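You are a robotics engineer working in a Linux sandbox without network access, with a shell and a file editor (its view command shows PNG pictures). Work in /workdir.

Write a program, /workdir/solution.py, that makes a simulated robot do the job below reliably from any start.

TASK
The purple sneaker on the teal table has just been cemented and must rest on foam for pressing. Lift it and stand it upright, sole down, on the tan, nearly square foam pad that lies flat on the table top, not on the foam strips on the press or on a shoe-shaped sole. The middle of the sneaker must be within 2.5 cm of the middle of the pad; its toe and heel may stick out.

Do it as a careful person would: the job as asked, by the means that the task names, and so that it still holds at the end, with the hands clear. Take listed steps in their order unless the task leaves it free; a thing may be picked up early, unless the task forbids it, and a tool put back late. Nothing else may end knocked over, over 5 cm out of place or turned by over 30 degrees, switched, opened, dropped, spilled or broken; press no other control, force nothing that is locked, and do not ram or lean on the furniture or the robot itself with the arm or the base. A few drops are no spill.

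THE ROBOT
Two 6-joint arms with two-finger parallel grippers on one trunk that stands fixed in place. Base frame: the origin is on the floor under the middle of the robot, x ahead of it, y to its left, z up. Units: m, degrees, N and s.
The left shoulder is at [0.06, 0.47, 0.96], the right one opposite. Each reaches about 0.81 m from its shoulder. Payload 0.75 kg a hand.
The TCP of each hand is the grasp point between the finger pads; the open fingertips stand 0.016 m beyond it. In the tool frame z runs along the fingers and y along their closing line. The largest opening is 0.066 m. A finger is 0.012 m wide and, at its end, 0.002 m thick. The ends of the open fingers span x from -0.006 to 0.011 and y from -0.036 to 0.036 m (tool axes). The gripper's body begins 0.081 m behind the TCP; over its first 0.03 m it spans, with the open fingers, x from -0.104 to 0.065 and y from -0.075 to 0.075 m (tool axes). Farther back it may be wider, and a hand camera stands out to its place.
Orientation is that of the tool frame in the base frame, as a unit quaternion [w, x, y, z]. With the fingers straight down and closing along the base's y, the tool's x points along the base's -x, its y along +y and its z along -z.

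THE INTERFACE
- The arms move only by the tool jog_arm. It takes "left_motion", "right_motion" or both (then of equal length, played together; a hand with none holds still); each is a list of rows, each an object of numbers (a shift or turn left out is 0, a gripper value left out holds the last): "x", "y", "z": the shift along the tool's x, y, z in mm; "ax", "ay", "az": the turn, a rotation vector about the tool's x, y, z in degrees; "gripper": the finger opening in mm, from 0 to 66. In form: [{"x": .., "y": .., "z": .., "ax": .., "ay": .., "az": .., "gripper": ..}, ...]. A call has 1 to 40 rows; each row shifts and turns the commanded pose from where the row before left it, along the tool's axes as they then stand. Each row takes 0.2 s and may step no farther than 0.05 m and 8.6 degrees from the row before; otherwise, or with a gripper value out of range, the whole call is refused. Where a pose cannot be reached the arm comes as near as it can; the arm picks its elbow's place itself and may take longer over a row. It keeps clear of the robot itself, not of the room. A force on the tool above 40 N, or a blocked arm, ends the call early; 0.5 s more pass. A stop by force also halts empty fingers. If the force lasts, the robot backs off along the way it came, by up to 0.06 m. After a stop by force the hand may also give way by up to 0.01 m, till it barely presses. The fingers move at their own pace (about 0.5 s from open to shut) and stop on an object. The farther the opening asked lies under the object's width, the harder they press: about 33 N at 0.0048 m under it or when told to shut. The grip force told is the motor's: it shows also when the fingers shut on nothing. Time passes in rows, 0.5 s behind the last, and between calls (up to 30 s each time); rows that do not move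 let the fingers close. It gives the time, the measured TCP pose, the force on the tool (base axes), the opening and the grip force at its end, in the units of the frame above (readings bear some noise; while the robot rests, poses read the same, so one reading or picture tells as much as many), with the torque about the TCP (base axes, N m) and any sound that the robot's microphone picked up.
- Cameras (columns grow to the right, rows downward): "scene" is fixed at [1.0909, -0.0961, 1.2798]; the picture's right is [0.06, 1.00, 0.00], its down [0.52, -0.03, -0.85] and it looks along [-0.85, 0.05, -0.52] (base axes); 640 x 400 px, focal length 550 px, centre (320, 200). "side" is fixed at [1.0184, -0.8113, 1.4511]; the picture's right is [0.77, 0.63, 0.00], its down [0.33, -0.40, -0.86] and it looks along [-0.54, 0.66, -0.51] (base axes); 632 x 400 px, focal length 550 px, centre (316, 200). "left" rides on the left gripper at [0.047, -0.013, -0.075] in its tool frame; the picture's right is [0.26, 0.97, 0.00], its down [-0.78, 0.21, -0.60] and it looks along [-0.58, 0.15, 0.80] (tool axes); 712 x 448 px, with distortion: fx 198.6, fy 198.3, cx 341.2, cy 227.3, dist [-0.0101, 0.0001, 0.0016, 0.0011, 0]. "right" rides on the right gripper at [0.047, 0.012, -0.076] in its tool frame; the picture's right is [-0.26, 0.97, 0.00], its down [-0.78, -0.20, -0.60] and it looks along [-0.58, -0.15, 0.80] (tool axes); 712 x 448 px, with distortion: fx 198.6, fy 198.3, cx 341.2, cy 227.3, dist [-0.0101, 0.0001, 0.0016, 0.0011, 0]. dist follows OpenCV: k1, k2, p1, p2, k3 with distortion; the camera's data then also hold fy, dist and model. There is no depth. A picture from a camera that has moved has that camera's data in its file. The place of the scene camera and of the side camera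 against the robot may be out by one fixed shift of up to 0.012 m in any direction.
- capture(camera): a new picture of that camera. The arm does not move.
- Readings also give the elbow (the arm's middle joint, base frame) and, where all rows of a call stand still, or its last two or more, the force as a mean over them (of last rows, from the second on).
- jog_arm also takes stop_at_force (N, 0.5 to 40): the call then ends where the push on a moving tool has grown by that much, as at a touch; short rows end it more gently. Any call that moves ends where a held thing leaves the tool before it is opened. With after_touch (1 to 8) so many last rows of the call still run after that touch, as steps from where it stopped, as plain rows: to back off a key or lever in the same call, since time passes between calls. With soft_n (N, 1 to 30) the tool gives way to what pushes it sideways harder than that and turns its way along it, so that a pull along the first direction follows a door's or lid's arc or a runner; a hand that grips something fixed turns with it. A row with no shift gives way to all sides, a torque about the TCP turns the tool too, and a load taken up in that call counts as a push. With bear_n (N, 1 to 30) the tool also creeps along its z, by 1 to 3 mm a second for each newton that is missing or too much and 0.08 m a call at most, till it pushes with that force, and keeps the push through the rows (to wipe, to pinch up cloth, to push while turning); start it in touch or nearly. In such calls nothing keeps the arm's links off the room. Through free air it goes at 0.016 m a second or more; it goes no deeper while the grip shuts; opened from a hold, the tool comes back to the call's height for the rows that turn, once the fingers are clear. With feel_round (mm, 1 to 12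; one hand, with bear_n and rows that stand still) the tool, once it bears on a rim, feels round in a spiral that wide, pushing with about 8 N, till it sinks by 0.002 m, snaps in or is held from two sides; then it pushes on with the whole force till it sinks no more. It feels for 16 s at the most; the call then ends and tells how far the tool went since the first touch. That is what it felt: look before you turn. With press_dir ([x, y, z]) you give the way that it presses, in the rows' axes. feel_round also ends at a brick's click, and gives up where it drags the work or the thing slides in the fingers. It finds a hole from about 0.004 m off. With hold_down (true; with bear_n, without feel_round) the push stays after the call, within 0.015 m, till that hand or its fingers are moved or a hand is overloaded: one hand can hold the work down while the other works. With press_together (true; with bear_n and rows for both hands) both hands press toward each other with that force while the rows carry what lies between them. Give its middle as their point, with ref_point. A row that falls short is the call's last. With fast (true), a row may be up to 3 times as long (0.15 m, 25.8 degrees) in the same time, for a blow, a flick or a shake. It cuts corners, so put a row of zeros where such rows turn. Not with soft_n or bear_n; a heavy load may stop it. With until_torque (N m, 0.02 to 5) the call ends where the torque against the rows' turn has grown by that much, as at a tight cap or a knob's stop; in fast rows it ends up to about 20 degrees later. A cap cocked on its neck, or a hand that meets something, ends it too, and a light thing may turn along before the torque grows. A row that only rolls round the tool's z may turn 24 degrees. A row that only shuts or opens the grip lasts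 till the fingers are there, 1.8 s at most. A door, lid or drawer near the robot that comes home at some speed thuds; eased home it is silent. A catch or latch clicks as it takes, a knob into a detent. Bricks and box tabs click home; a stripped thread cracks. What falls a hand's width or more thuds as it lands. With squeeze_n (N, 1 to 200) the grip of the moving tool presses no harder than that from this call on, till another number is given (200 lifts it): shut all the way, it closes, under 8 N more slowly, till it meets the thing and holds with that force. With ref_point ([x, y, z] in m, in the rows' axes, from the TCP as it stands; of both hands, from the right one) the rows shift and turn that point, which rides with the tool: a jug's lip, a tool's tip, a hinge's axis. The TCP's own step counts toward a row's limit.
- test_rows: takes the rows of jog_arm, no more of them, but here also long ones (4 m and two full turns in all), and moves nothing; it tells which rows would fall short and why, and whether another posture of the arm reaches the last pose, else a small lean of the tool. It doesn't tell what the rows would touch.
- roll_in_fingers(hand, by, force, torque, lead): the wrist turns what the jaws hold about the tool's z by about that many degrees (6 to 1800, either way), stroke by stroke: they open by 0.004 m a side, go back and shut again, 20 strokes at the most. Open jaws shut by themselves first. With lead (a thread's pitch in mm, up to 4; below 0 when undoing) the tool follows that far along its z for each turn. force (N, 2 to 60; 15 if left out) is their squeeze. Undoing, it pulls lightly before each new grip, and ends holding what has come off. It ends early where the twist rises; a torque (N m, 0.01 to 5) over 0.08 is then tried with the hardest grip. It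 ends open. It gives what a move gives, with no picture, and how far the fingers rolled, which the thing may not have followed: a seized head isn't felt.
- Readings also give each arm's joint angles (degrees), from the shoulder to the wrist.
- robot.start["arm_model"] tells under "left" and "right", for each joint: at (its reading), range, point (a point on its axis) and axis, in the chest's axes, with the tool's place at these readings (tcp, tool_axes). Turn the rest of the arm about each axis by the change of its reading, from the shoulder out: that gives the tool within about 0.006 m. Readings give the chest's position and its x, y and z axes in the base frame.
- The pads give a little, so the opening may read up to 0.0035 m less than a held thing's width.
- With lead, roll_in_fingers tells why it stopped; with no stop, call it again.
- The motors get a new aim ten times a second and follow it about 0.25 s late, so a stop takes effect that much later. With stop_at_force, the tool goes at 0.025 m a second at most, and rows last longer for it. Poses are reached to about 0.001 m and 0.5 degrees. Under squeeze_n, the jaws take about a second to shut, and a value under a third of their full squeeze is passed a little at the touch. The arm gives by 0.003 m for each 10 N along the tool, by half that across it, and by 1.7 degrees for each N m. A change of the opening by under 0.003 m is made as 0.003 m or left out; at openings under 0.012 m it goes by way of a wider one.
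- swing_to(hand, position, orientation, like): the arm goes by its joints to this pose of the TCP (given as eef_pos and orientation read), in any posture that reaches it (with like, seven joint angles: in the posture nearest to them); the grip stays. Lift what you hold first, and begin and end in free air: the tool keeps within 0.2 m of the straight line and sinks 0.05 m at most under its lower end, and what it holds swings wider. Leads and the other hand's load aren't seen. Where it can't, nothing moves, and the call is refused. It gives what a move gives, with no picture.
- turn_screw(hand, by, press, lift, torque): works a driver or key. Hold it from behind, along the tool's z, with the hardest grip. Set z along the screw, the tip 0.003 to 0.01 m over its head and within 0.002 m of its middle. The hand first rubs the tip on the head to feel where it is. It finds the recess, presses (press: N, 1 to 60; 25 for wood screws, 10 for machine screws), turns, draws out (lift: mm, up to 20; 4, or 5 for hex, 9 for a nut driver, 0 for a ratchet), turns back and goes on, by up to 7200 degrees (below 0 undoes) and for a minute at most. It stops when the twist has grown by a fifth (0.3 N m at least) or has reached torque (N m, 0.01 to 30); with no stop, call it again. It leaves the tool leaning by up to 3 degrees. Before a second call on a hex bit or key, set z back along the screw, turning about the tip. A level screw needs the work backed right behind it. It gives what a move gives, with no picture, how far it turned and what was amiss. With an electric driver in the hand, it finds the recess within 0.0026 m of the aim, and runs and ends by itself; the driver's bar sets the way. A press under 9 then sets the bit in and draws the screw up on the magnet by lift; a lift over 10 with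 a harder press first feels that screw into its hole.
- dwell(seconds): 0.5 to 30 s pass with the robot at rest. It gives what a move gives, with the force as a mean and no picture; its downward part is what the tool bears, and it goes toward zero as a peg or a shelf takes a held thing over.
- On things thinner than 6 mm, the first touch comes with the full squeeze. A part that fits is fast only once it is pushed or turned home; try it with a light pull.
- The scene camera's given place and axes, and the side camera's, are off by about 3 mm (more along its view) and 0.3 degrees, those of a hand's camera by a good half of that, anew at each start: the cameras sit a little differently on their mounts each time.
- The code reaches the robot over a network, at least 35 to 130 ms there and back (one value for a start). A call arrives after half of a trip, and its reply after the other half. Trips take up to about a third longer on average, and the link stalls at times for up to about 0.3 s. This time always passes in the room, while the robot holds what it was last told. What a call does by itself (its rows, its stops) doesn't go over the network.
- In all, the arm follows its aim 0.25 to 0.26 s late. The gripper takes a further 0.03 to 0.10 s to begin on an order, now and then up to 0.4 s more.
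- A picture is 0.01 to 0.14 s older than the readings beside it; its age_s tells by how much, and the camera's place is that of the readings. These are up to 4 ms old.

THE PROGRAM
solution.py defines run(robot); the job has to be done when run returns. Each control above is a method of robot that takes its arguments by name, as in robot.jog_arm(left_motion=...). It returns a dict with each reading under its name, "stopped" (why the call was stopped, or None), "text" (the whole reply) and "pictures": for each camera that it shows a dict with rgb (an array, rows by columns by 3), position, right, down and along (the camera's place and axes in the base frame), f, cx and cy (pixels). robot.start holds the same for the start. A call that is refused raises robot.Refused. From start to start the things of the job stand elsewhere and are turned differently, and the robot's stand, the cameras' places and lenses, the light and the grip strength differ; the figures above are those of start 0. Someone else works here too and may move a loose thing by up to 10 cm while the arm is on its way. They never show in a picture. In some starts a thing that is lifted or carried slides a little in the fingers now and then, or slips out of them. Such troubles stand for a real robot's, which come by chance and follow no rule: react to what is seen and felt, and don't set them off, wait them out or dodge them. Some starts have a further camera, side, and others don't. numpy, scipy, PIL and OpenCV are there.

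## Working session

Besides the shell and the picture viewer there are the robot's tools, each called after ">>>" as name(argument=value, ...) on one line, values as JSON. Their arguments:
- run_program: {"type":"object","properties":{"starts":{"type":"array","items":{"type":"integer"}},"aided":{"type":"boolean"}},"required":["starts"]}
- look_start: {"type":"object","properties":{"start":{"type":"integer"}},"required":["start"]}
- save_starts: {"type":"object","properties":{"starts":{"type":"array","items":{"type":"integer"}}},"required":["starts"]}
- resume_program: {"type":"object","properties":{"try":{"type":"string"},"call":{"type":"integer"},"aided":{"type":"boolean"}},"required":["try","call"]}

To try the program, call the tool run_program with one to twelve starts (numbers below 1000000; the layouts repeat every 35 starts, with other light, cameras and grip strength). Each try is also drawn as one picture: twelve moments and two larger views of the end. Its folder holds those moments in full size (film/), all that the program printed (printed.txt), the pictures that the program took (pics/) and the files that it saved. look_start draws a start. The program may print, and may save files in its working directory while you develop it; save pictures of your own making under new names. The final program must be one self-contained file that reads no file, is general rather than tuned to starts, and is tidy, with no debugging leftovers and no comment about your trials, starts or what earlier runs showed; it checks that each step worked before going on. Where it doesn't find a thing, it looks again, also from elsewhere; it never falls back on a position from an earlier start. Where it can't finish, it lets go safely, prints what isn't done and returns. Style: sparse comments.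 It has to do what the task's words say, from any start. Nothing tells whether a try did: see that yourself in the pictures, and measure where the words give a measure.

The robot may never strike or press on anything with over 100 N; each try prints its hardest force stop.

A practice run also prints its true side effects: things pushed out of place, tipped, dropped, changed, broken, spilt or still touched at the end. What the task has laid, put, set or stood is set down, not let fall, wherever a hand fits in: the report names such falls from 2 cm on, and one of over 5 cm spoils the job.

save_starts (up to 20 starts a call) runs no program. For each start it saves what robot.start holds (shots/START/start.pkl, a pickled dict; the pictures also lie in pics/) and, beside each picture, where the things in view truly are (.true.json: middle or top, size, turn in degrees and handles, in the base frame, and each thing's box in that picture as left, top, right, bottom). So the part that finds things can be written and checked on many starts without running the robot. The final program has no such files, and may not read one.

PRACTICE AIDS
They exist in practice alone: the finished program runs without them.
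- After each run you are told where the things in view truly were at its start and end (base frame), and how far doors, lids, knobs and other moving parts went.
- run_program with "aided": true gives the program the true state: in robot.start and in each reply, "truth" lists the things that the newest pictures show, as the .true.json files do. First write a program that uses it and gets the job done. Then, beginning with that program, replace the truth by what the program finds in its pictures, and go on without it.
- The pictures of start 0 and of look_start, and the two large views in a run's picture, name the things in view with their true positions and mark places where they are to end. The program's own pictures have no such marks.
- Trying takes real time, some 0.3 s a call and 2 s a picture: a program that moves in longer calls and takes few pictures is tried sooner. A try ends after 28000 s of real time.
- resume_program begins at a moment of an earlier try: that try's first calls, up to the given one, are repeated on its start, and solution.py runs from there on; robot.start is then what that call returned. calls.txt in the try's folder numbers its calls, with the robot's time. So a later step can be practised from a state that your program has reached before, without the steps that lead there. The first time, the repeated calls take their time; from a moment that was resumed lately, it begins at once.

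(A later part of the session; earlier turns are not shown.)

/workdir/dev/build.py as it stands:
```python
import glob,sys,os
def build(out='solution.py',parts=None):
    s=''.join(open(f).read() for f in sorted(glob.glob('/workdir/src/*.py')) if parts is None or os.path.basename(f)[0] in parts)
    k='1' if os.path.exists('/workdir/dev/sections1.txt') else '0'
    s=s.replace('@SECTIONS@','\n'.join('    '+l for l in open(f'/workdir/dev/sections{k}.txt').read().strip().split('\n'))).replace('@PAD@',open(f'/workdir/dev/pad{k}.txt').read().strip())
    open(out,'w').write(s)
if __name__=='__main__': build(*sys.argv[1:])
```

```bash
cd /workdir; cat src/f_plan.py src/g_job.py
```

```text
# ---------------------------------------------------------------- planning

PLATFORM_EDGE = 0.17
HOVER = 0.15


def pinches():
    """Ways to pinch a side wall of the collar: the hand, its pose on the sneaker, and a cost.

    The fingers follow the wall's slant. The inner one goes right up to the tongue, near the
    centre of mass; a lean towards the toe gets it nearer still.
    """
    leans = ((10, -0.032, 0), (0, -0.041, 0.6), (20, -0.035, 0.8))
    for hand, wall, turned, (lean, along, cost) in product(HANDS, COLLAR_WALLS, (0, 1), leans):
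        axes = rot((4 * np.sign(wall), 0, 0)) @ rot((0, -lean, 0)) @ rot(UP * 180 * turned) @ FINGERS_DOWN
        yield hand, frame((along - 0.004 * turned, wall, 0.052), axes), cost + 0.4 * (wall < 0) + 0.2 * turned


def strain(arm, tools):
    """The cost of reaching each of these tool poses; infinite where the arm can't."""
    wrist = tools[:, :3, :3] @ arm.wrist + tools[:, :3, 3] - arm.shoulder
    stretch = np.linalg.norm([wrist, wrist - HOVER * tools[:, :3, 2]], axis=2).max(axis=0) / arm.span
    facing = -np.sum(tools[:, :2, 0] * wrist[:, :2], axis=1) / np.linalg.norm(wrist[:, :2], axis=1)
    room = tools[:, 0, 3] - 0.11 * np.maximum(tools[:, 0, 2], 0) - PLATFORM_EDGE
    cost = 2 * ramp(stretch, 0.92, 0.975) ** 2 + ramp(facing, 0.4, -0.4) + 2 * ramp(room, 0.095, 0.06)
    return np.where((stretch < 0.975) & (facing > -0.4) & (room > 0.06), cost, np.inf)


def entry(arm, place, pinch):
    """The tool's pose on the sneaker as the fingers go in, and its cost.

    Where reach is short, the hand leans over to the side of its wall; the sneaker tips along as the fingers shut.
    """
    rolls = np.array([0, 8, 16, 24])
    grips = np.array([frame(pinch[:3, 3], rot((-roll * np.sign(pinch[1, 3]), 0, 0)) @ pinch[:3, :3]) for roll in rolls])
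    costs = strain(arm, place @ grips) + rolls
    return grips[np.argmin(costs)], costs.min()


def crowding(world):
    """A function that gives the cost of having the sneaker at each of some poses."""
    free = world.free.copy()
    for shape in (PAD, SNEAKER):
        pose = world.pose(shape)
        outline = shape.footprint @ pose[:2, :2].T + pose[:2, 3]
        cells = np.round((outline - GRID[0, 0])[:, ::-1] / CELL).astype(np.int32)
        cv2.polylines(cv2.fillPoly(free, [cells], 1), [cells], True, 1, 3)
    taken = 1 - cv2.GaussianBlur(cv2.erode(free, None), (0, 0), 0.8)

    def cost(poses):
        points = soles(poses)
        share = map_coordinates(taken, ((points - GRID[0, 0]) / CELL).T, order=1, mode="nearest").mean(axis=0)
        return 8 * share + 6 * ramp(points[..., 0].min(axis=1) - PLATFORM_EDGE, 0.025, -0.01)

    return cost


def rocking(poses, pad):
    """The cost of resting on the pad's edge; the sneaker stands flat clear of the pad or with its weight on it."""
    middles = (poses[:, :2, 3] - pad[:2, 3]) @ pad[:2, :2]
    borne = np.all(abs(middles) < PAD_OUTLINE.max(axis=0) - 0.03, axis=1)
    return np.where(borne, 1.5, 12 * np.sqrt(overlap(poses, pad, 0.015)))


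def plan(world, first_pinches):
    """The next carry: its pinch, where it ends, and whether that is on the pad. None if there is no way."""
    start, pad = world.pose(SNEAKER), world.pose(PAD)
    (x, y), yaw = start[:2, 3], yaw_of(start)
    goals = np.array([(*pad[:2, 3], turn) for turn in range(-90, 91, 10)])
    stops = np.array(list(product(np.arange(0.24, 0.53, 0.02), np.arange(-0.24, 0.25, 0.02), range(-45, 46, 15))))
    ends, count = np.vstack([goals, stops]), len(goals)
    crowd = crowding(world)

    def along(share):
        place = (1 - share) * np.array([x, y, 0]) + share * ends
        return flat(place[:, 0], place[:, 1], world.table, yaw + place[:, 2])

    poses = along(1)
    poses[:count, 2, 3] += PAD_HEIGHT
    rest = 2 * crowd(poses)
    way = np.max([crowd(along(share)) for share in (0.2, 0.4, 0.6, 0.8)], axis=0) + abs(ends[:, 2]) / 60

    # A stop on the way costs a second pinch and the carry from there to the pad.
    strains = np.array([cost / 2 + strain(world.arms[hand], poses @ grip) for hand, grip, cost in pinches()])
    onward = strains[:, count:, None] + (strains + rest)[:, None, :count] + abs(stops[:, 2:] - goals[:, 2]) / 60
    rest[count:] += 2.5 + rocking(poses[count:], pad) + onward.min(axis=(0, 2))

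    costs = np.array([cost + strain(world.arms[hand], poses @ grip) for hand, grip, cost in first_pinches]) + way + rest
    choice, end = np.unravel_index(np.argmin(costs), costs.shape)
    if np.isfinite(costs[choice, end]):
        return choice, poses[end], end < count
    return None


# ---------------------------------------------------------------- the job

# Degrees by which friction keeps each joint behind its aim, moving down and up in angle.
FRICTION = np.array([[-0.2, -1.3, -0.75, -0.25, -0.4, -0.2], [0.15, 0.75, 0.5, 0.25, 0.4, 0.2]])
LOOKOUTS = ((0.33, 0.27, 1.04), (0.42, 0.18, 1.08), (0.3, 0.45, 1.04), (0.48, 0.32, 1.08))
OPENING, WIDE = 40, 66
LIFT, CLEARANCE, LEG = 0.044, 0.03, 0.05


class Setback(Exception):
    """A step didn't work; the job goes on from a fresh look."""


class Hand:
    def __init__(self, job, name):
        self.job, self.name, self.arm = job, name, job.arms[name]
        self.side = 1 if name == "left" else -1
        self.lag = np.zeros(len(self.arm.used))

    @property
    def joints(self):
        return np.array(self.job.readings[self.name + "_joint angles"])[self.arm.used]

    @property
    def pose(self):
        return self.job.world.tool(self.name, self.joints)

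    @property
    def holding(self):
        return 0.0015 < self.job.readings[self.name + "_gripper_width"] < 0.025

    def jog(self, rows, **options):
        """Tells whether all rows ran."""
        for first in range(0, len(rows), 40):
            reply = self.job.robot.jog_arm(**{self.name + "_motion": rows[first:first + 40]}, **options)
            self.job.readings.update(reply)
            if reply["stopped"]:
                self.lag[:] = 0
                return False
        return True

    def grip(self, opening):
        self.jog([{"gripper": opening}])

    def follow(self, path, **options):
        """Runs through these joint angles, aiming ahead by what friction will take."""
        last, rows = self.joints, []
        aim = self.arm.place(last + self.lag)
        for joints in path:
            self.lag, last = np.clip(self.lag + 4 * (joints - last), *FRICTION), joints
            goal = self.arm.place(joints + self.lag)
            shares = np.linspace(0, 1, int(max(apart(aim, goal) / [0.045, 8])) + 2)
            poses = [between(aim, goal, share) for share in shares]
            for step in (inverse(a) @ b for a, b in zip(poses, poses[1:])):
                values = np.r_[1000 * step[:3, 3], turn_of(step)].tolist()
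                rows.append(dict(zip(("x", "y", "z", "ax", "ay", "az"), values)))
            aim = goal
        return self.jog(rows, **options)

    def swing(self, goal):
        """Through free air, joint by joint."""
        start = self.joints
        change = self.job.world.joints_for(self.name, goal, np.r_[self.arm.home[:-1], 0]) - start
        self.follow([start + share * change for share in eased(max(abs(change) / [4, 4, 5, 6, 6, 7]))])

    def slide(self, goal, **options):
        """Along a straight line."""
        start, path = self.pose, [self.joints]
        for share in eased(max(apart(start, goal) / [0.022, 4])):
            path.append(self.job.world.joints_for(self.name, between(start, goal, share), path[-1]))
        return self.follow(path[1:], **options)

    def settle(self, goal, within=0.003):
        for _ in range(3):
            if all(apart(self.pose, goal) < [within, 2]) or not self.slide(goal):
                break
        if any(apart(self.pose, goal) > [within + 0.006, 4]):
            raise Setback(f"the {self.name} hand didn't get to its place")

    def feel(self, goal):
        """Goes to the goal till something resists. The joints' friction does so only for a moment."""
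        for force in (15, 22, 28, 28, 28):
            start = self.pose
            self.slide(between(start, goal, 0.008 / max(apart(start, goal)[0], 0.02)))
            self.slide(goal, stop_at_force=force)
            if min(apart(start, self.pose)[0], apart(self.pose, goal)[0]) < 0.007:
                break

    def look_from(self, x, y, z):
        goal = frame((x, y, z), rot((-20 * self.side, 0, 0)) @ FINGERS_DOWN)
        if any(apart(self.pose, goal) > [0.05, 10]):
            self.swing(goal)

    def watch(self, *poses):
        """Looks on at the first of these poses from beside them all."""
        y = max([0.05] + [self.side * pose[1, 3] + 0.3 for pose in poses])
        self.look_from(np.clip(poses[0][0, 3], 0.3, 0.42), self.side * y, self.job.world.table + 0.31)

    def let_go(self):
        """Opens and draws the fingers out of the collar."""
        if self.holding:
            self.grip(OPENING)
        depth = self.job.world.table + 0.2 - self.pose[2, 3]
        if depth > 0.02:
            self.slide(backed(self.pose, min(depth, HOVER)))
        if self.job.readings[self.name + "_gripper_width"] < 0.06:
            self.grip(WIDE)


class Job:
    def __init__(self, robot):
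        self.robot, self.readings = robot, dict(robot.start)
        self.cameras = list(robot.start["pictures"])
        self.arms = {name: Arm(robot.start, name) for name in HANDS}
        self.hands = {name: Hand(self, name) for name in HANDS}
        self.world = World(self.arms, self.cameras)
        self.pinches, self.pinch, self.grip = list(pinches()), None, None
        self.placed, self.regrips = False, 5

    def other(self, hand):
        return next(other for other in self.hands.values() if other is not hand)

    def look(self, holder=None):
        """Takes all pictures, but for that of the hand that holds the sneaker."""
        views = []
        for camera in self.cameras:
            hand = self.hands.get(camera)
            if hand is None or hand is not holder:
                picture = self.robot.capture(camera=camera)["pictures"][camera]
                views.append(View(camera, picture, hand and hand.joints))
        if holder is None:
            return self.world.observe(views)
        seen = self.world.observe(views, (holder.pose, self.grip))
        if seen[SNEAKER]:
            # Between the pads the wall can slide and turn, but not roll.
            grip = inverse(self.world.pose(SNEAKER)) @ holder.pose
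            turn = turn_of(grip @ inverse(self.pinch)) * [0, 1, 1]
            self.grip = frame((grip[0, 3], self.pinch[1, 3], grip[2, 3]), rot(turn) @ self.pinch[:3, :3])
        return seen

    def survey(self):
        for x, y, z in LOOKOUTS:
            for hand in sorted(self.hands.values(), key=lambda hand: hand.side * hand.pose[1, 3]):
                hand.look_from(x, hand.side * y, z)
            if all(self.look().values()):
                return
            self.world = World(self.arms, self.cameras)
        raise Setback("sneaker and pad weren't both found")

    def offset(self):
        """How far the sneaker is from the pad's middle; infinite unless it stands flat on the pad."""
        sneaker, pad = self.world.pose(SNEAKER), self.world.pose(PAD)
        upright = tilt_of(sneaker) < 8 and abs(sneaker[2, 3] - pad[2, 3] - PAD_HEIGHT) < 0.012
        return gap(sneaker, pad) if upright else np.inf

    def approach(self):
        """Brings a hand over the collar, and follows the sneaker if it is moved meanwhile."""
        for _ in range(4):
            planned = self.world.pose(SNEAKER)
            entries = [entry(self.arms[name], planned, pinch) for name, pinch, _ in self.pinches]
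            way = plan(self.world, [(name, pinch, cost + extra)
                                    for (name, pinch, cost), (_, extra) in zip(self.pinches, entries)])
            if way is None:
                raise Setback("no arm can bring the sneaker to the pad")
            choice, end, _ = way
            hand, grip = self.hands[self.pinches[choice][0]], entries[choice][0]
            self.other(hand).watch(planned, end, hand.pose)
            hand.swing(backed(planned @ grip, HOVER))
            for height in (HOVER, 0.075):
                hand.settle(backed(self.world.pose(SNEAKER) @ grip, height), 0.008)
                if not self.look()[SNEAKER]:
                    raise Setback("the sneaker wasn't seen under the hand")
                if any(apart(planned, self.world.pose(SNEAKER)) > [0.025, 12]):
                    hand.let_go()
                    break
            else:
                return choice, grip
        raise Setback("the sneaker didn't stay in one place")

    def pick(self, choice, grip):
        name, self.pinch, cost = self.pinches[choice]
        hand, goal, lean = self.hands[name], self.world.pose(SNEAKER) @ grip, inverse(self.pinch) @ grip
        # A pinch that has been tried is less likely to be chosen again.
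        self.pinches[choice] = (name, self.pinch, cost + 0.5)
        hand.grip(OPENING + round(tilt_of(lean) / 2))
        hand.settle(backed(goal, 0.07), 0.006)
        hand.feel(goal)
        if apart(hand.pose, goal)[0] > 0.015:
            raise Setback("the fingers met something on their way into the collar")
        hand.settle(goal, 0.005)
        self.grip, self.placed = inverse(self.world.pose(SNEAKER)) @ hand.pose @ inverse(lean), False
        hand.grip(0)
        if not (hand.holding and self.inspect(hand)) or apart(self.grip, self.pinch)[0] > 0.022:
            hand.grip(OPENING)
            raise Setback("the fingers missed their place on the collar")
        if tilt_of(lean) > 1:
            # Righting the sneaker about the wrist also draws it into reach.
            lifted, wrist = raised(hand.pose, CLEARANCE), frame(hand.arm.wrist)
            hand.slide(lifted)
            hand.slide(raised(lifted @ wrist @ inverse(lean) @ inverse(wrist), 0.01))
        return hand

    def inspect(self, holder, *wanted):
        """Looks for the held sneaker and the other shapes, if need be also from elsewhere."""
        watcher = self.other(holder)
        for shift in ((0.07, 0, 0.07), (-0.1, 0.06 * watcher.side, 0), None):
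            seen = self.look(holder)
            if all(seen[shape] for shape in (SNEAKER, *wanted)) or not holder.holding or shift is None:
                return holder.holding and seen[SNEAKER]
            watcher.look_from(*(watcher.pose[:3, 3] + shift))

    def tool_for(self, place):
        """The tool's pose that has the sneaker stand at the place, wherever the fingers now hold it."""
        twist = turn_of(self.grip @ inverse(self.pinch)) * UP
        return place @ frame(self.grip[:3, 3], rot(twist) @ self.pinch[:3, :3])

    def footing(self, tool):
        """Where the held sneaker would come to stand, but at the height of its lowest point."""
        held = tool @ inverse(self.grip)
        lowest = SNEAKER.points[np.argmin(carried(held, SNEAKER.points)[:, 2])]
        return flat(*carried(held, lowest), yaw_of(held)) @ frame(-lowest * [1, 1, 0])

    def sag(self):
        return -self.footing(self.tool_for(np.eye(4)))[2, 3]

    def bring(self, hand, place, *wanted):
        """Holds the sneaker over the place, clear of table and pad, and sees how it hangs."""
        tool = self.tool_for(place)
        height = self.world.table + max(LIFT - self.sag(), CLEARANCE)
        goal = frame(np.r_[place[:2, 3], height] - self.footing(tool)[:3, 3]) @ tool
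        self.other(hand).watch(place, hand.pose)
        hand.slide(goal)
        if hand.holding:
            hand.settle(goal, 0.005)
        if not (hand.holding and self.inspect(hand, *wanted)):
            raise Setback("the held sneaker wasn't seen" if hand.holding else "the sneaker slipped out of the fingers")

    def carry(self, hand):
        """Goes by short legs near the pad, so that a dipping toe is seen before it can shove the pad."""
        here, planned = self.footing(hand.pose), None
        self.bring(hand, here)
        for _ in range(40):
            pad = self.world.pose(PAD)
            if planned is None or gap(planned, pad) > 0.02:
                planned, way = pad, plan(self.world, [(hand.name, self.pinch, 0)])
                if way is None:
                    raise Setback("the hand can't carry the sneaker on")
            _, place, on_pad = way
            place = flat(*(pad if on_pad else place)[:2, 3], here[2, 3], yaw_of(place))
            footing = self.footing(hand.pose)
            if all(apart(here, place) < [0.005, 3]) and gap(footing, place) < 0.01:
                return
            if self.regrips and (self.sag() > 0.025 or apart(self.grip, self.pinch)[0] > 0.025):
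                self.regrips -= 1
                raise Setback("the sneaker has slid in the fingers")
            if footing[2, 3] - self.world.table > CLEARANCE - 0.008:
                leg = np.clip(gap(here, pad) - 0.23, LEG, 3 * LEG)
                here = between(here, place, 1 / max(1, *apart(here, place) / [leg, 400 * leg]))
            self.bring(hand, here, PAD)
        raise Setback("the sneaker didn't come to rest over its place")

    def set_down(self, hand):
        """Lowers the sneaker where it is, so that its sole doesn't scuff, till it is seen to stand."""
        for _ in range(3):
            place = self.footing(hand.pose)
            drop = place[2, 3] - self.world.table - PAD_HEIGHT * (overlap(place[None], self.world.pose(PAD), 0)[0] > 0)
            place = raised(place, -drop)
            if drop > 0.008 and self.sag() > 0.015:
                hand.feel(raised(hand.pose, -drop))
            hand.feel(raised(self.tool_for(place), -0.003))
            if not (hand.holding and self.look(hand)[SNEAKER]) or self.world.pose(SNEAKER)[2, 3] < place[2, 3] + 0.007:
                break
        self.placed = hand.holding
        self.world.expect_lying(SNEAKER, self.world.pose(SNEAKER))

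    def release(self):
        """Sets down what a hand holds, and lifts both hands clear."""
        for hand in self.hands.values():
            if hand.holding and self.grip is not None:
                self.set_down(hand)
            hand.let_go()

    def finish(self):
        """Gives what is left undone, or None."""
        trouble, lost = "it ended too far from the middle", True
        for attempt in range(16):
            try:
                if lost or self.offset() < 0.03 or not all(self.look().values()):
                    self.survey()
                lost = False
                if self.placed and self.offset() < (0.014 if attempt < 8 else 0.02):
                    return None
                self.carry(self.pick(*self.approach()))
            except (Setback, self.robot.Refused) as setback:
                trouble, lost = str(setback), True
                print("Trying again:", trouble)
            self.release()
        return trouble


def run(robot):
    job = Job(robot)
    trouble = job.finish()
    if trouble:
        print("Not done: the sneaker doesn't stand on the middle of the pad;", trouble)
    else:
        print(f"Done: the sneaker stands on the pad, {job.offset() * 1000:.0f} mm from its middle.")
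```

```bash
cd /workdir; cat src/c_view.py src/d_arm.py src/e_world.py
```

```text
# ---------------------------------------------------------------- pictures

def gauss_newton(residuals, start, rounds):
    """Least squares over unknowns of order one; gives them and their covariance."""
    x = np.array(start, float)
    for _ in range(rounds):
        r = residuals(x)
        slope = np.array([(residuals(x + 1e-3 * unit) - r) / 1e-3 for unit in np.eye(len(x))]).T
        covariance = np.linalg.inv(slope.T @ slope)
        x -= covariance @ slope.T @ r
    return x, covariance


class Sighting:
    """Points on a shape's outline and the edges that a picture shows for them."""

    def __init__(self, view, shape, points, pixels, normals, weights):
        self.view, self.shape = view, shape
        self.points, self.pixels, self.normals, self.weights = points, pixels, normals, weights
        self.pose, self.quality = None, 0.0

    def misses(self, seen):
        pixels = self.view.project(carried(seen, self.points))
        return np.sum((pixels - self.pixels) * self.normals, axis=1)


class View:
    """One picture, with its colours judged against the teal of the table."""

    def __init__(self, camera, picture, joints=None):
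        self.camera, self.picture, self.joints = camera, picture, joints
        self.given = frame(picture["position"],
                           np.array([picture[axis] for axis in ("right", "down", "along")]).T)
        rgb = cv2.GaussianBlur(np.asarray(picture["rgb"], np.float32), (0, 0), 0.6) + 4
        self.size = rgb.shape[:2]
        red, green, blue = np.moveaxis(rgb, 2, 0)
        table = (green > 1.4 * red) & (blue > 0.85 * green) & (blue < 1.3 * green) & (green > 70)
        reference = np.median(rgb[table], axis=0) if table.sum() > 500 else np.float32([93, 169, 179])
        red, green, blue = np.moveaxis(np.log(rgb / reference), 2, 0)
        warm, cool, light = red - green, blue - green, (red + green + blue) / 3
        self.teal = ramp(warm, 0.55, 0.1) * ramp(abs(cool), 0.38, 0.28) * ramp(light, -1.5, -1.2)
        tan = ramp(cool, -0.08, -0.22) * ramp(warm, 0.3, 0.6) * ramp(light, -1.2, -0.9)
        self.tan = cv2.morphologyEx(tan * ramp(cool, -0.85, -0.7), cv2.MORPH_OPEN, np.ones((5, 5)))
        self.trim = ramp(warm + cool, 1.15, 1.45) * ramp(cool, 0.2, 0.35)
        hue = cv2.GaussianBlur(np.minimum(warm - 0.5, cool), (0, 0), 1.2)
        self.purple = np.maximum(ramp(hue, 0.03, 0.11) * ramp(light, 0.0, -0.2), self.trim)
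        self.black = ramp(light, -0.8, -1.1) * (1 - self.purple)
        self.ground = np.maximum(self.teal, self.tan)

    def project(self, points):
        """Pixels of points given in the camera's frame."""
        picture = self.picture
        depth = np.maximum(points[..., 2], 1e-3)
        x, y = np.clip(points[..., 0] / depth, -4, 4), np.clip(points[..., 1] / depth, -4, 4)
        if picture.get("dist") is not None:
            k1, k2, p1, p2, k3 = picture["dist"]
            r2 = x * x + y * y
            gain = 1 + r2 * (k1 + r2 * (k2 + r2 * k3))
            x, y = (x * gain + 2 * p1 * x * y + p2 * (r2 + 2 * x * x),
                    y * gain + 2 * p2 * x * y + p1 * (r2 + 2 * y * y))
        return np.stack([picture["cx"] + picture["f"] * x,
                         picture["cy"] + picture.get("fy", picture["f"]) * y], axis=-1)

    @staticmethod
    def sample(layer, pixels):
        return map_coordinates(layer, [pixels[..., 1] - 0.5, pixels[..., 0] - 0.5], order=1,
                               output=np.float32)

    def silhouette(self, shape, seen):
        return shape.paint(np.zeros(self.size, np.uint8), self.project(carried(seen, shape.rings)))

    def own_colour(self, shape):
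        return self.tan if shape is PAD else self.purple

    def colours(self, shape):
        """Where the shape may be, and where it can't be."""
        if shape is PAD:
            return self.tan, self.teal
        return (1 - self.ground) * (1 - self.black), self.ground

    def from_above(self, layer, eye, z):
        """A layer of the picture, laid on the level plane at this height."""
        points = carried(inverse(eye), np.dstack([GRID, np.full(GRID.shape[:2], z)]))
        return self.sample(layer, self.project(points)) * np.float32(points[..., 2] > 0.03)

    def match(self, shape, eye, table, turns=len(YAWS)):
        """How well the shape fits at each turn and each place on the table."""
        def spread(plane, stencils):
            return np.array([cv2.filter2D(plane, -1, stencil, borderType=cv2.BORDER_CONSTANT)
                             for stencil in stencils[:turns]])

        own, other = self.own_colour(shape), self.colours(shape)[1]
        inside = np.mean([spread(self.from_above(own - 3 * other, eye, table + z), stencils)
                          for z, stencils in shape.stencils.items()], axis=0)
        around = spread(self.from_above(other - self.tan * (shape is PAD), eye, table), shape.halos)
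        return np.maximum(inside, 0) * np.maximum(0.3 + around, 0)

    def trace(self, shape, seen, reach):
        """Looks across the shape's outline, up to reach pixels, for its edge in the picture."""
        front = np.sum(shape.normals * (inverse(seen)[:3, 3] - shape.centres), axis=1) > 0
        edges = shape.edges[front[shape.edges[:, 2]] != front[shape.edges[:, 3]]]
        ends = shape.points[edges[:, :2]]
        points = ends.mean(axis=1)
        pixels = self.project(carried(seen, points))
        run = np.diff(self.project(carried(seen, ends)), axis=1)[:, 0]
        lengths = np.linalg.norm(run, axis=1) + 1e-9
        normals = run[:, ::-1] * [1, -1] / lengths[:, None]
        body = self.silhouette(shape, seen)
        outer = self.sample(body, pixels - 2 * normals) - self.sample(body, pixels + 2 * normals)
        normals *= np.sign(outer)[:, None]
        steps = np.arange(-reach - 3, reach + 3.5)
        lines = pixels[:, None] + steps[:, None] * normals[:, None]
        inside, outside = (self.sample(layer, lines) for layer in self.colours(shape))
        around = np.lib.stride_tricks.sliding_window_view
        fit = np.minimum(around(inside[:, :-3], 3, axis=1).mean(axis=2),
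                         around(outside[:, 3:], 3, axis=1).mean(axis=2))
        best = np.argmax(fit * (1 - 0.3 * abs(steps[2:-3] + 0.5) / reach), axis=1)
        rows = np.arange(len(best))
        shift = steps[best] - 0.5 + np.sum(1 - around(outside, 6, axis=1)[rows, best], axis=1)
        keep = (abs(outer) > 0.7) & (fit[rows, best] > 0.6)
        depth = carried(seen, points)[:, 2]
        noise = np.hypot(0.6, 0.0012 * self.picture["f"] / np.maximum(depth, 0.02))
        share = lengths / max(lengths[abs(outer) > 0.7].sum(), 1)
        weights = np.sqrt(20 * share) / noise
        sighting = Sighting(self, shape, points[keep], (pixels + shift[:, None] * normals)[keep],
                            normals[keep], weights[keep])
        close = abs(shift) < 2 * noise
        spilt = self.sample(self.own_colour(shape), pixels + 5 * normals) * (abs(outer) > 0.7)
        sighting.quality = share[keep & close].sum() - np.sum(share * spilt) / 2
        sighting.weights /= np.hypot(1, shift / np.maximum(1.5 * noise, reach / 2.5))[keep]
        return sighting

    def align(self, shape, eye, pose):
        """Fits the shape to this picture alone, from a pose near the right one."""
        def moved(x):
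            return frame(pose[:3, 3] + x[:3] * [0.03, 0.03, 0.015], rot(x[3:] * [6, 6, 15]) @ pose[:3, :3])

        to_eye, x = inverse(eye), np.zeros(6)
        first = int(np.clip(0.02 * self.picture["f"] / np.linalg.norm(eye[:3, 3] - pose[:3, 3]), 8, 28))
        for reach in (first, 3 * first // 4, first // 2, 5, 3, 3):
            edges = self.trace(shape, to_eye @ moved(x), reach)
            if len(edges.points) < 8:
                return None
            x, _ = gauss_newton(lambda x: np.r_[edges.weights * edges.misses(to_eye @ moved(x)), x], x, 1)
        sighting = self.trace(shape, to_eye @ moved(x), 3)
        sighting.pose = moved(x)
        sighting.quality -= x @ x / 60
        body = cv2.erode(self.silhouette(shape, to_eye @ sighting.pose), np.ones((5, 5))) > 0
        own, other = self.own_colour(shape)[body], self.colours(shape)[1][body]
        return sighting if len(own) > 200 and own.mean() > 0.15 and other.mean() < 0.05 else None


# ---------------------------------------------------------------- arms

class Arm:
    """The kinematics of one arm, as its own readings have them."""

    def __init__(self, start, hand):
        model = start["arm_model"][hand]
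        chest = frame(start["chest position"], np.transpose(start["chest axes"]))
        self.used = [k for k, (low, high) in enumerate(model["range"]) if low < high]
        self.home, self.limits, points, axes = (
            np.array(model[key])[self.used] for key in ("at", "range", "point", "axis"))
        self.points, self.axes = carried(chest, points), axes @ chest[:3, :3].T
        tool_axes = Rotation.from_matrix(np.transpose(model["tool_axes"])).as_matrix()
        self.tool = chest @ frame(model["tcp"], tool_axes)
        self.shoulder, elbow, wrist = self.points[[1, 2, 4]]
        self.span = np.linalg.norm(elbow - self.shoulder) + np.linalg.norm(wrist - elbow)
        self.wrist = carried(inverse(self.tool), wrist)

    def links(self, joints):
        poses = [np.eye(4)]
        for point, axis, angle in zip(self.points, self.axes, joints - self.home):
            turn = rot(axis * angle)
            poses.append(poses[-1] @ frame(point - turn @ point, turn))
        return np.array(poses[1:])

    def place(self, joints):
        return self.links(joints)[-1] @ self.tool

    def solve(self, pose, joints):
        """The joint angles near these that put the tool at the pose, or as near as it gets."""
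        for _ in range(40):
            links = self.links(joints)
            tool = links[-1] @ self.tool
            miss = np.r_[pose[:3, 3] - tool[:3, 3], 0.2 * np.radians(turn_of(pose @ inverse(tool)))]
            if np.linalg.norm(miss) < 1e-4:
                break
            axes = np.einsum("kij,kj->ki", links[:, :3, :3], self.axes)
            points = np.einsum("kij,kj->ki", links[:, :3, :3], self.points) + links[:, :3, 3]
            slope = np.hstack([np.cross(axes, tool[:3, 3] - points), 0.2 * axes])
            step = np.degrees(np.linalg.solve(slope @ slope.T + 2e-4 * np.eye(len(joints)), slope @ miss))
            joints = np.clip(joints + step / max(1, abs(step).max() / 15), *self.limits.T)
        return joints


# ---------------------------------------------------------------- what is known

# Standard deviations in m and degrees. Arms: a shift and the joints' zero errors.
# Cameras and things: a shift and a turn.
ARM_ERROR = (0.008, 0.008, 0.006, 2, 1, 1, 4, 1.5, 1.5)
HAND_CAMERA_ERROR = (0.0015, 0.0015, 0.002, 0.25, 0.25, 0.25)
FIXED_CAMERA_ERROR = (0.007, 0.007, 0.009, 0.35, 0.35, 0.35)
ON_TABLE = (0.1, 0.1, 0.001, 0.5, 0.5, 30)
ON_PAD = (0.1, 0.1, 0.008, 5, 4, 30)
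IN_HAND = (0.008, 0.002, 0.012, 2, 10, 4)


class World:
    """A Kalman filter over table, pad, sneaker and the errors of arms and cameras."""

    def __init__(self, arms, cameras):
        errors = {"table": (0.02,), "pad": ON_TABLE, "sneaker": ON_TABLE}
        errors.update({hand + " arm": ARM_ERROR for hand in HANDS})
        errors.update({name: HAND_CAMERA_ERROR if name in HANDS else FIXED_CAMERA_ERROR for name in cameras})
        ends = np.cumsum([len(error) for error in errors.values()])
        self.part = {name: slice(end - len(errors[name]), end) for name, end in zip(errors, ends)}
        spread = np.concatenate(list(errors.values()))
        self.x, self.covariance = np.zeros(len(spread)), np.diag(spread ** 2)
        self.drift = 0.08 * spread
        self.drift[self.part["table"]] = 0.0005
        self.drift[self.part["pad"]] = self.drift[self.part["sneaker"]] = (0.001, 0.001, 0, 0, 0, 0.3)
        self.arms, self.anchors, self.free = arms, {}, np.zeros(GRID.shape[:2])

    @property
    def table(self):
        return self.x[0]

    def tool(self, hand, joints, x=None):
        error = (self.x if x is None else x)[self.part[hand + " arm"]]
        return frame(error[:3]) @ self.arms[hand].place(joints + error[3:])

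    def joints_for(self, hand, pose, near):
        error = self.x[self.part[hand + " arm"]]
        return self.arms[hand].solve(frame(-error[:3]) @ pose, near + error[3:]) - error[3:]

    def eye(self, view, x=None):
        error = (self.x if x is None else x)[self.part[view.camera]]
        eye = view.given @ frame(error[:3], rot(error[3:]))
        if view.camera in HANDS:
            return self.tool(view.camera, view.joints, x) @ inverse(self.arms[view.camera].place(view.joints)) @ eye
        return eye

    def pose(self, shape, x=None):
        x = self.x if x is None else x
        change = x[self.part[shape.name]]
        anchor, pivot = self.anchors[shape.name]
        return raised(anchor @ frame(pivot + change[:3], rot(change[3:])) @ frame(-pivot), x[0])

    def expect(self, shape, pose, error, pivot=np.zeros(3)):
        """Forgets where the shape was and takes it to be near this pose."""
        part = self.part[shape.name]
        self.anchors[shape.name] = raised(pose, -self.table), pivot
        self.x[part] = self.covariance[part] = self.covariance[:, part] = 0
        self.covariance[part, part] = np.diag(np.square(error))

    def expect_lying(self, shape, pose):
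        high = shape is SNEAKER and "pad" in self.anchors and overlap(pose[None], self.pose(PAD), 0.01)[0] > 0
        self.expect(shape, flat(*pose[:2, 3], self.table + high * 0.008, yaw_of(pose)), ON_PAD if high else ON_TABLE)

    def fuse(self, sightings, weight, tolerance):
        """Takes the sightings in, less a stray one, unless they weigh too little or are too great a surprise."""
        root = np.linalg.cholesky(self.covariance)

        def misses(u):
            x = self.x + root @ u
            return [s.weights * s.misses(inverse(self.eye(s.view, x)) @ self.pose(s.shape, x)) for s in sightings]

        for _ in range(2):
            if weight_of(sightings) < weight:
                break
            u, covariance = gauss_newton(lambda u: np.concatenate([u] + misses(u)), 0 * self.x, 3)
            costs = [miss @ miss for miss in misses(u)]
            self.report = (u @ u, costs)
            if u @ u < tolerance and max(costs) < tolerance:
                self.x, self.covariance = self.x + root @ u, root @ covariance @ root.T
                return True
            sightings = [s for s, cost in zip(sightings, costs) if cost < max(costs)]
        return False

    def sight(self, shape, views, poses):
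        sightings = [view.align(shape, self.eye(view), pose) for view, pose in zip(views, poses)]
        return [s for s in sightings if s and s.quality > 0.25]

    def search(self, shape, views):
        """The best sightings of the shape anywhere on the table."""
        matches = np.array([view.match(shape, self.eye(view), self.table) for view in views])
        votes, found = poll(matches), []
        for _ in range(3):
            yaw, x, y = np.unravel_index(np.argmax(votes), votes.shape)
            turn = (YAWS - YAWS[yaw])[:, None, None]
            distance = np.linalg.norm(GRID - GRID[x, y], axis=2)
            for near in (abs(wrap(turn - quarter)) <= 10 for quarter in (0, 90, 180, 270)):
                peaks = [np.unravel_index(np.argmax((match + 0.1 - distance) * near * (distance < 0.05)), match.shape)
                         for match in matches]
                found.append(self.sight(shape, views, [flat(*GRID[x, y], self.table, YAWS[yaw]) for yaw, x, y in peaks]))
            if max(map(weight_of, found)) > 1.3:
                break
            votes[(distance < 0.05) & (abs(wrap(4 * turn)) < 100)] = 0
        return max(found, key=weight_of)

    def find_table(self, views):
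        def votes(z):
            return poll([view.match(PAD, self.eye(view), z, len(YAWS) // 2) for view in views]).max()

        rough = max(np.arange(0.56, 0.9, 0.04), key=votes)
        self.x[0] = max(rough + np.linspace(-0.02, 0.02, 5), key=votes)

    def locate(self, shape, views):
        """Brings the place of a thing that lies or stands up to date; false if it isn't seen."""
        found = self.search(shape, views)
        if shape.name in self.anchors:
            tracked = self.sight(shape, views, [self.pose(shape)] * len(views))
            if weight_of(tracked) > weight_of(found) - 0.25 and self.fuse(tracked, 0.3, 35):
                return True
        if not found:
            return False
        before = self.x.copy(), self.covariance.copy(), dict(self.anchors)
        self.expect_lying(shape, max(found, key=lambda s: s.quality).pose)
        if self.fuse(found, 0.5, 35):
            return True
        self.x, self.covariance, self.anchors = before
        return False

    def locate_held(self, views, tool, grip):
        """Follows the sneaker as it shifts in the fingers. It teaches nothing about arms and cameras."""
        pose, pivot, seen = tool @ inverse(grip), grip[:3, 3], False
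        before = self.x.copy(), self.covariance.copy()
        for dips in ((0, -15, 15, 30), (0,)):
            guesses = [pose @ frame(pivot, rot((0, dip, 0))) @ frame(-pivot) for dip in dips]
            found = [self.sight(PINCHED[pivot[1] > 0], views, [guess] * len(views)) for guess in guesses]
            best = np.argmax([weight_of(sightings) for sightings in found])
            self.expect(SNEAKER, guesses[best], IN_HAND, pivot)
            if self.fuse(found[best], 0.35, 70):
                pose, seen = self.pose(SNEAKER), True
            self.x, self.covariance = before[0].copy(), before[1].copy()
        self.expect(SNEAKER, pose, IN_HAND)
        return seen

    def observe(self, views, held=None):
        """Tells which of pad and sneaker were seen; held is the tool's pose and its grip."""
        if not self.anchors:
            self.find_table(views)
        self.covariance += np.diag(self.drift ** 2)
        seen = {PAD: self.locate(PAD, views), SNEAKER: False}
        if not self.anchors:
            return seen
        seen[SNEAKER] = self.locate_held(views, *held) if held else self.locate(SNEAKER, views)
        bare = np.max([view.from_above(view.teal, self.eye(view), self.table) for view in views], axis=0)
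        self.free = np.maximum(0.95 * self.free, cv2.morphologyEx(bare, cv2.MORPH_CLOSE, np.ones((2, 2))))
        return seen


def poll(matches):
    return sum(maximum_filter(match, 3, mode="wrap") + match / 4 for match in matches)


def weight_of(sightings):
    return sum(sighting.quality for sighting in sightings)


def soles(poses):
    """The outline of the sneaker on the table, for each of these poses."""
    return np.einsum("kij,nj->kni", poses[:, :2, :2], SNEAKER.footprint) + poses[:, None, :2, 3]


def overlap(poses, pad, margin):
    """The share of the sneaker's outline that lies over the pad, for each pose."""
    local = (soles(poses) - pad[:2, 3]) @ pad[:2, :2]
    return np.all(abs(local) < PAD_OUTLINE.max(axis=0) + margin, axis=2).mean(axis=1)
```

View /workdir/runs/018_start0/film.png

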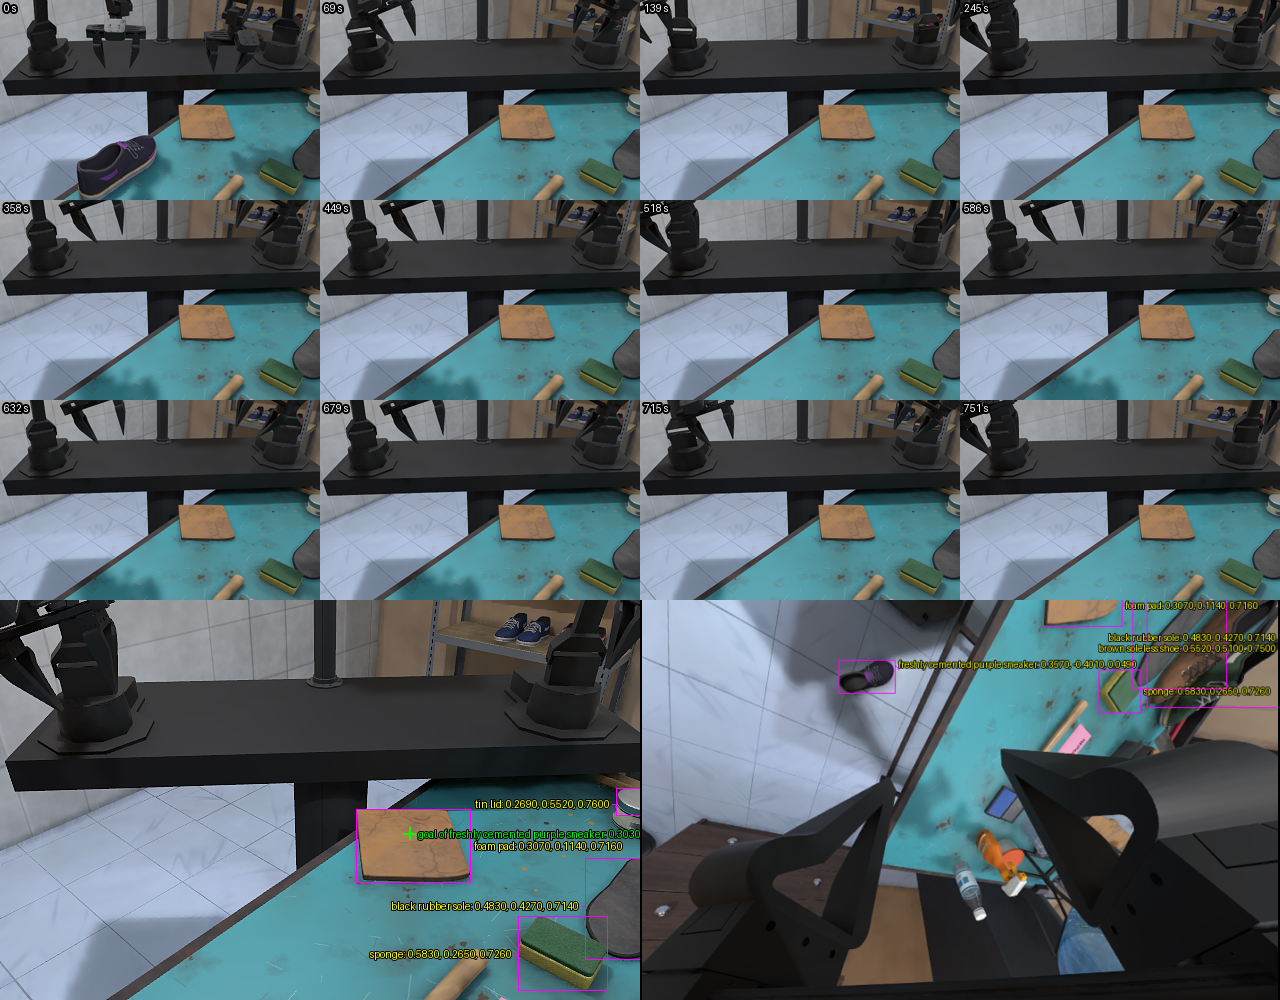

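```bash
cd /workdir; ls runs/018_start0 runs/018_start0/pics | head -70; cat dev/debug.py; cat dev/replay.py; cat dev/mk.sh
```

```text
runs/018_start0:
calls.txt
debug.txt
film
film.png
log.pkl
pics
printed.txt
solution.py

runs/018_start0/pics:
000_left.json
000_left.png
000_right.json
000_right.png
000_scene.json
000_scene.png
000_side.json
000_side.png
004_scene.json
004_scene.png
005_right.json
005_right.png
006_left.json
006_left.png
007_side.json
007_side.png
011_scene.json
011_scene.png
012_right.json
012_right.png
013_left.json
013_left.png
014_side.json
014_side.png
016_scene.json
016_scene.png
017_right.json
017_right.png
018_left.json
018_left.png
019_side.json
019_side.png
025_scene.json
025_scene.png
026_left.json
026_left.png
027_side.json
027_side.png
033_scene.json
033_scene.png
034_left.json
034_left.png
035_side.json
035_side.png
037_scene.json
037_scene.png
038_left.json
038_left.png
039_side.json
039_side.png
042_scene.json
042_scene.png
043_left.json
043_left.png
044_side.json
044_side.png
047_scene.json
047_scene.png
048_left.json


# ---- development logging
import pickle as _pk
np.set_printoptions(precision=1, suppress=True, linewidth=220)
_T = {}
def _note(rep):
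    t = rep.get('truth')
    if t:
        for e in (t.get('things', t) if isinstance(t, dict) else t):
            if 'purple' in e['name']: _T[SNEAKER] = e
            if e['name'] == 'foam pad': _T[PAD] = e
class _Spy:
    def __init__(s, r): s.r, s.start, s.Refused = r, r.start, r.Refused
    def capture(s, **k):
        rep = s.r.capture(**k); _note(rep); return rep
    def __getattr__(s, n): return getattr(s.r, n)
_jog = Hand.jog
def jog(self, rows, **o):
    ok = _jog(self, rows, **o); r = self.job.readings; n = self.name
    g = rows[0].get('gripper')
    print(f"  t{r['time']:.1f} {n} rows {len(rows)} {o or ''} {'' if g is None else 'grip %d' % g} F {r[n+'_ft_force']} w {r[n+'_gripper_width']} f {r[n+'_grasp_force']}", r['stopped'] or '', [l[:200] for l in r['text'].split('\n') if 'short' in l or 'sound' in l or 'thud' in l] or '')
    return ok
Hand.jog = jog
def _wrapmove(name):
    f = getattr(Hand, name)
    def g(self, goal, **o):
        ok = f(self, goal, **o)
        print(f"     {name} to {np.round(goal[:3,3]*1000)} err {(self.pose[:3,3]-goal[:3,3])*1000} {apart(self.pose,goal)[1]:.1f}deg")
        return ok
    setattr(Hand, name, g)
_wrapmove('slide'); _wrapmove('swing')
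_fuse = World.fuse
def fuse(self, sightings, *a):
    self.report = (0, []); fresh = bool(sightings) and self.covariance[self.part[sightings[0].shape.name].start, self.part[sightings[0].shape.name].start] > 0.005
    ok = _fuse(self, sightings, *a)
    if sightings: print('     fuse', sightings[0].shape.name, ok, {s.view.camera: round(float(s.quality), 2) for s in sightings}, 'u %.0f' % self.report[0], np.array(self.report[1]), 'RESET' if fresh else '')
    return ok
World.fuse = fuse
_LOG = []
_obs = World.observe
def observe(self, views, held=None):
    _LOG.append(([(v.camera, v.picture, v.joints) for v in views], held, {k.name: v for k, v in _T.items()}))
    seen = _obs(self, views, held); o = 'LOOK ' + ('held ' if held is not None else '') + str([seen[PAD], seen[SNEAKER]])
    for sh in (PAD, SNEAKER):
        if sh.name in self.anchors:
            p = self.pose(sh); c = carried(p, np.array([0, 0, 0.049 if sh is SNEAKER else 0.006]))
            o += f' | {sh.name} {p[:3,3]*1000} yaw {yaw_of(p):.1f} tilt {tilt_of(p):.1f}'
            if sh in _T: t = _T[sh]; o += f" ERR {(c-t['centre'])*1000} {wrap(yaw_of(p)-t['yaw']):.1f} truetilt {t.get('tilt')}"
    print(o); return seen
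World.observe = observe
_plan = plan
def plan(world, ps):
    r = _plan(world, ps)
    if r: h, g, c = ps[r[0]]; print(f'PLAN {h} wall {g[1,3]} turned {g[1,1]<0} lean {180-tilt_of(g):.0f} -> {r[1][:2,3]*1000} yaw {yaw_of(r[1]):.0f} final {r[2]} cost {c:.1f}')
    return r
_sd = Job.set_down
def set_down(self, hand):
    print('SET DOWN grip', self.grip[:3, 3] * 1000); return _sd(self, hand)
_look = Job.look
def look(self, holder=None):
    r = _look(self, holder)
    if holder is not None:
        p = self.world.pose(SNEAKER)
        print(f'HELD {len(_LOG)-1} {holder.name} grip', self.grip[:3, 3] * 1000, 'toe down %.1f roll %.1f' % (-np.degrees(np.arcsin(p[2, 0])), np.degrees(np.arcsin(p[2, 1]))), 'sag %.0f' % (1000 * self.sag()), 'low %.0f' % (1000 * (self.footing(holder.pose)[2, 3] - self.world.table)), 'w', self.readings[holder.name + '_gripper_width'], self.readings[holder.name + '_grasp_force'], *(('TRUE tilt', _T[SNEAKER]['tilt'], 'rise', round(1000 * (_T[SNEAKER]['centre'][2] - 0.759))) if SNEAKER in _T else ()))
    return r
Job.look = look
Job.set_down = set_down
_run = run
def run(robot):
    import sys, io
    out, sys.stdout = sys.stdout, io.StringIO()
    try: _run(_Spy(robot))
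    finally:
        text, sys.stdout = sys.stdout.getvalue(), out
        open('debug.txt', 'w').write(text)
        print('\n'.join(l for l in text.split('\n') if l.startswith(('PLAN', 'Try', 'Done', 'Not', 'TRIAL'))))
        _pk.dump(({k: v for k, v in robot.start.items() if k != 'truth'}, _LOG), open('log.pkl', 'wb'))
import sys,pickle; sys.path.insert(0,'dev')
import build; build.build('dev/sol.py','abcdef')
from sol import *
np.set_printoptions(precision=1,suppress=True,linewidth=220)
def replay(run,upto=None,each=None):
    st,L=pickle.load(open(f'runs/{run}/log.pkl','rb'))
    arms={h:Arm(st,h) for h in HANDS}; W=World(arms,st['pictures'])
    for k,(vs,held,T) in enumerate(L[:upto]):
        views=[View(*v) for v in vs]
        seen=W.observe(views,held)
        if each: each(k,W,views,held,T,seen)
    return W
def tile(W,v,pose,sighting=None,size=500,half=0.17,text=''):
    to=inverse(W.eye(v)); c=carried(to@pose,np.array([0,0,.05])); u=v.project(c); r=half*v.picture['f']/c[2]; s=size/2/r
    M=np.array([[s,0,size/2-(u[0]-.5)*s],[0,s,size/2-(u[1]-.5)*s]])
    im=cv2.warpAffine(v.picture['rgb'][:,:,::-1],M,(size,size),flags=cv2.INTER_CUBIC); im=(255*(im/255.)**0.65).astype(np.uint8)
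    m=SNEAKER.paint(np.zeros((size,size),np.uint8),(v.project(carried(to@pose,SNEAKER.rings))-u)*s+size/2)
    cv2.drawContours(im,cv2.findContours(m,cv2.RETR_EXTERNAL,cv2.CHAIN_APPROX_NONE)[0],-1,(0,0,255),1)
    if sighting:
        for p in sighting.pixels: cv2.circle(im,tuple(np.round((p-u)*s+size/2).astype(int)),2,(0,255,255),-1)
    cv2.putText(im,text,(4,16),0,.55,(0,255,0),2); return im
if __name__=='__main__':
    ims=[]
    for a in sys.argv[1:]:
        run,ks=a.split(':'); ks=[int(k) for k in ks.split(',')]
        def each(k,W,views,held,T,seen):
            if k not in ks: return
            pose=W.pose(SNEAKER)
            for v in views[:3]:
                s=v.align(SNEAKER,W.eye(v),pose)
                if s: d=inverse(pose)@s.pose; print(run,k,v.camera,'q %.2f'%s.quality,'own fit vs fused',d[:3,3]*1000,turn_of(d))
                ims.append(tile(W,v,pose,s,text=f'{run} {k} {v.camera}'))
            while len(ims)%3: ims.append(0*ims[0])
        replay(run,max(ks)+1,each)
    cv2.imwrite('dev/t.png',np.vstack([np.hstack(ims[k:k+3]) for k in range(0,len(ims),3)]))
cd /workdir; python3 dev/build.py; [ "$1" = clean ] || cat dev/debug.py >> solution.py; python3 -c "import solution"
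```

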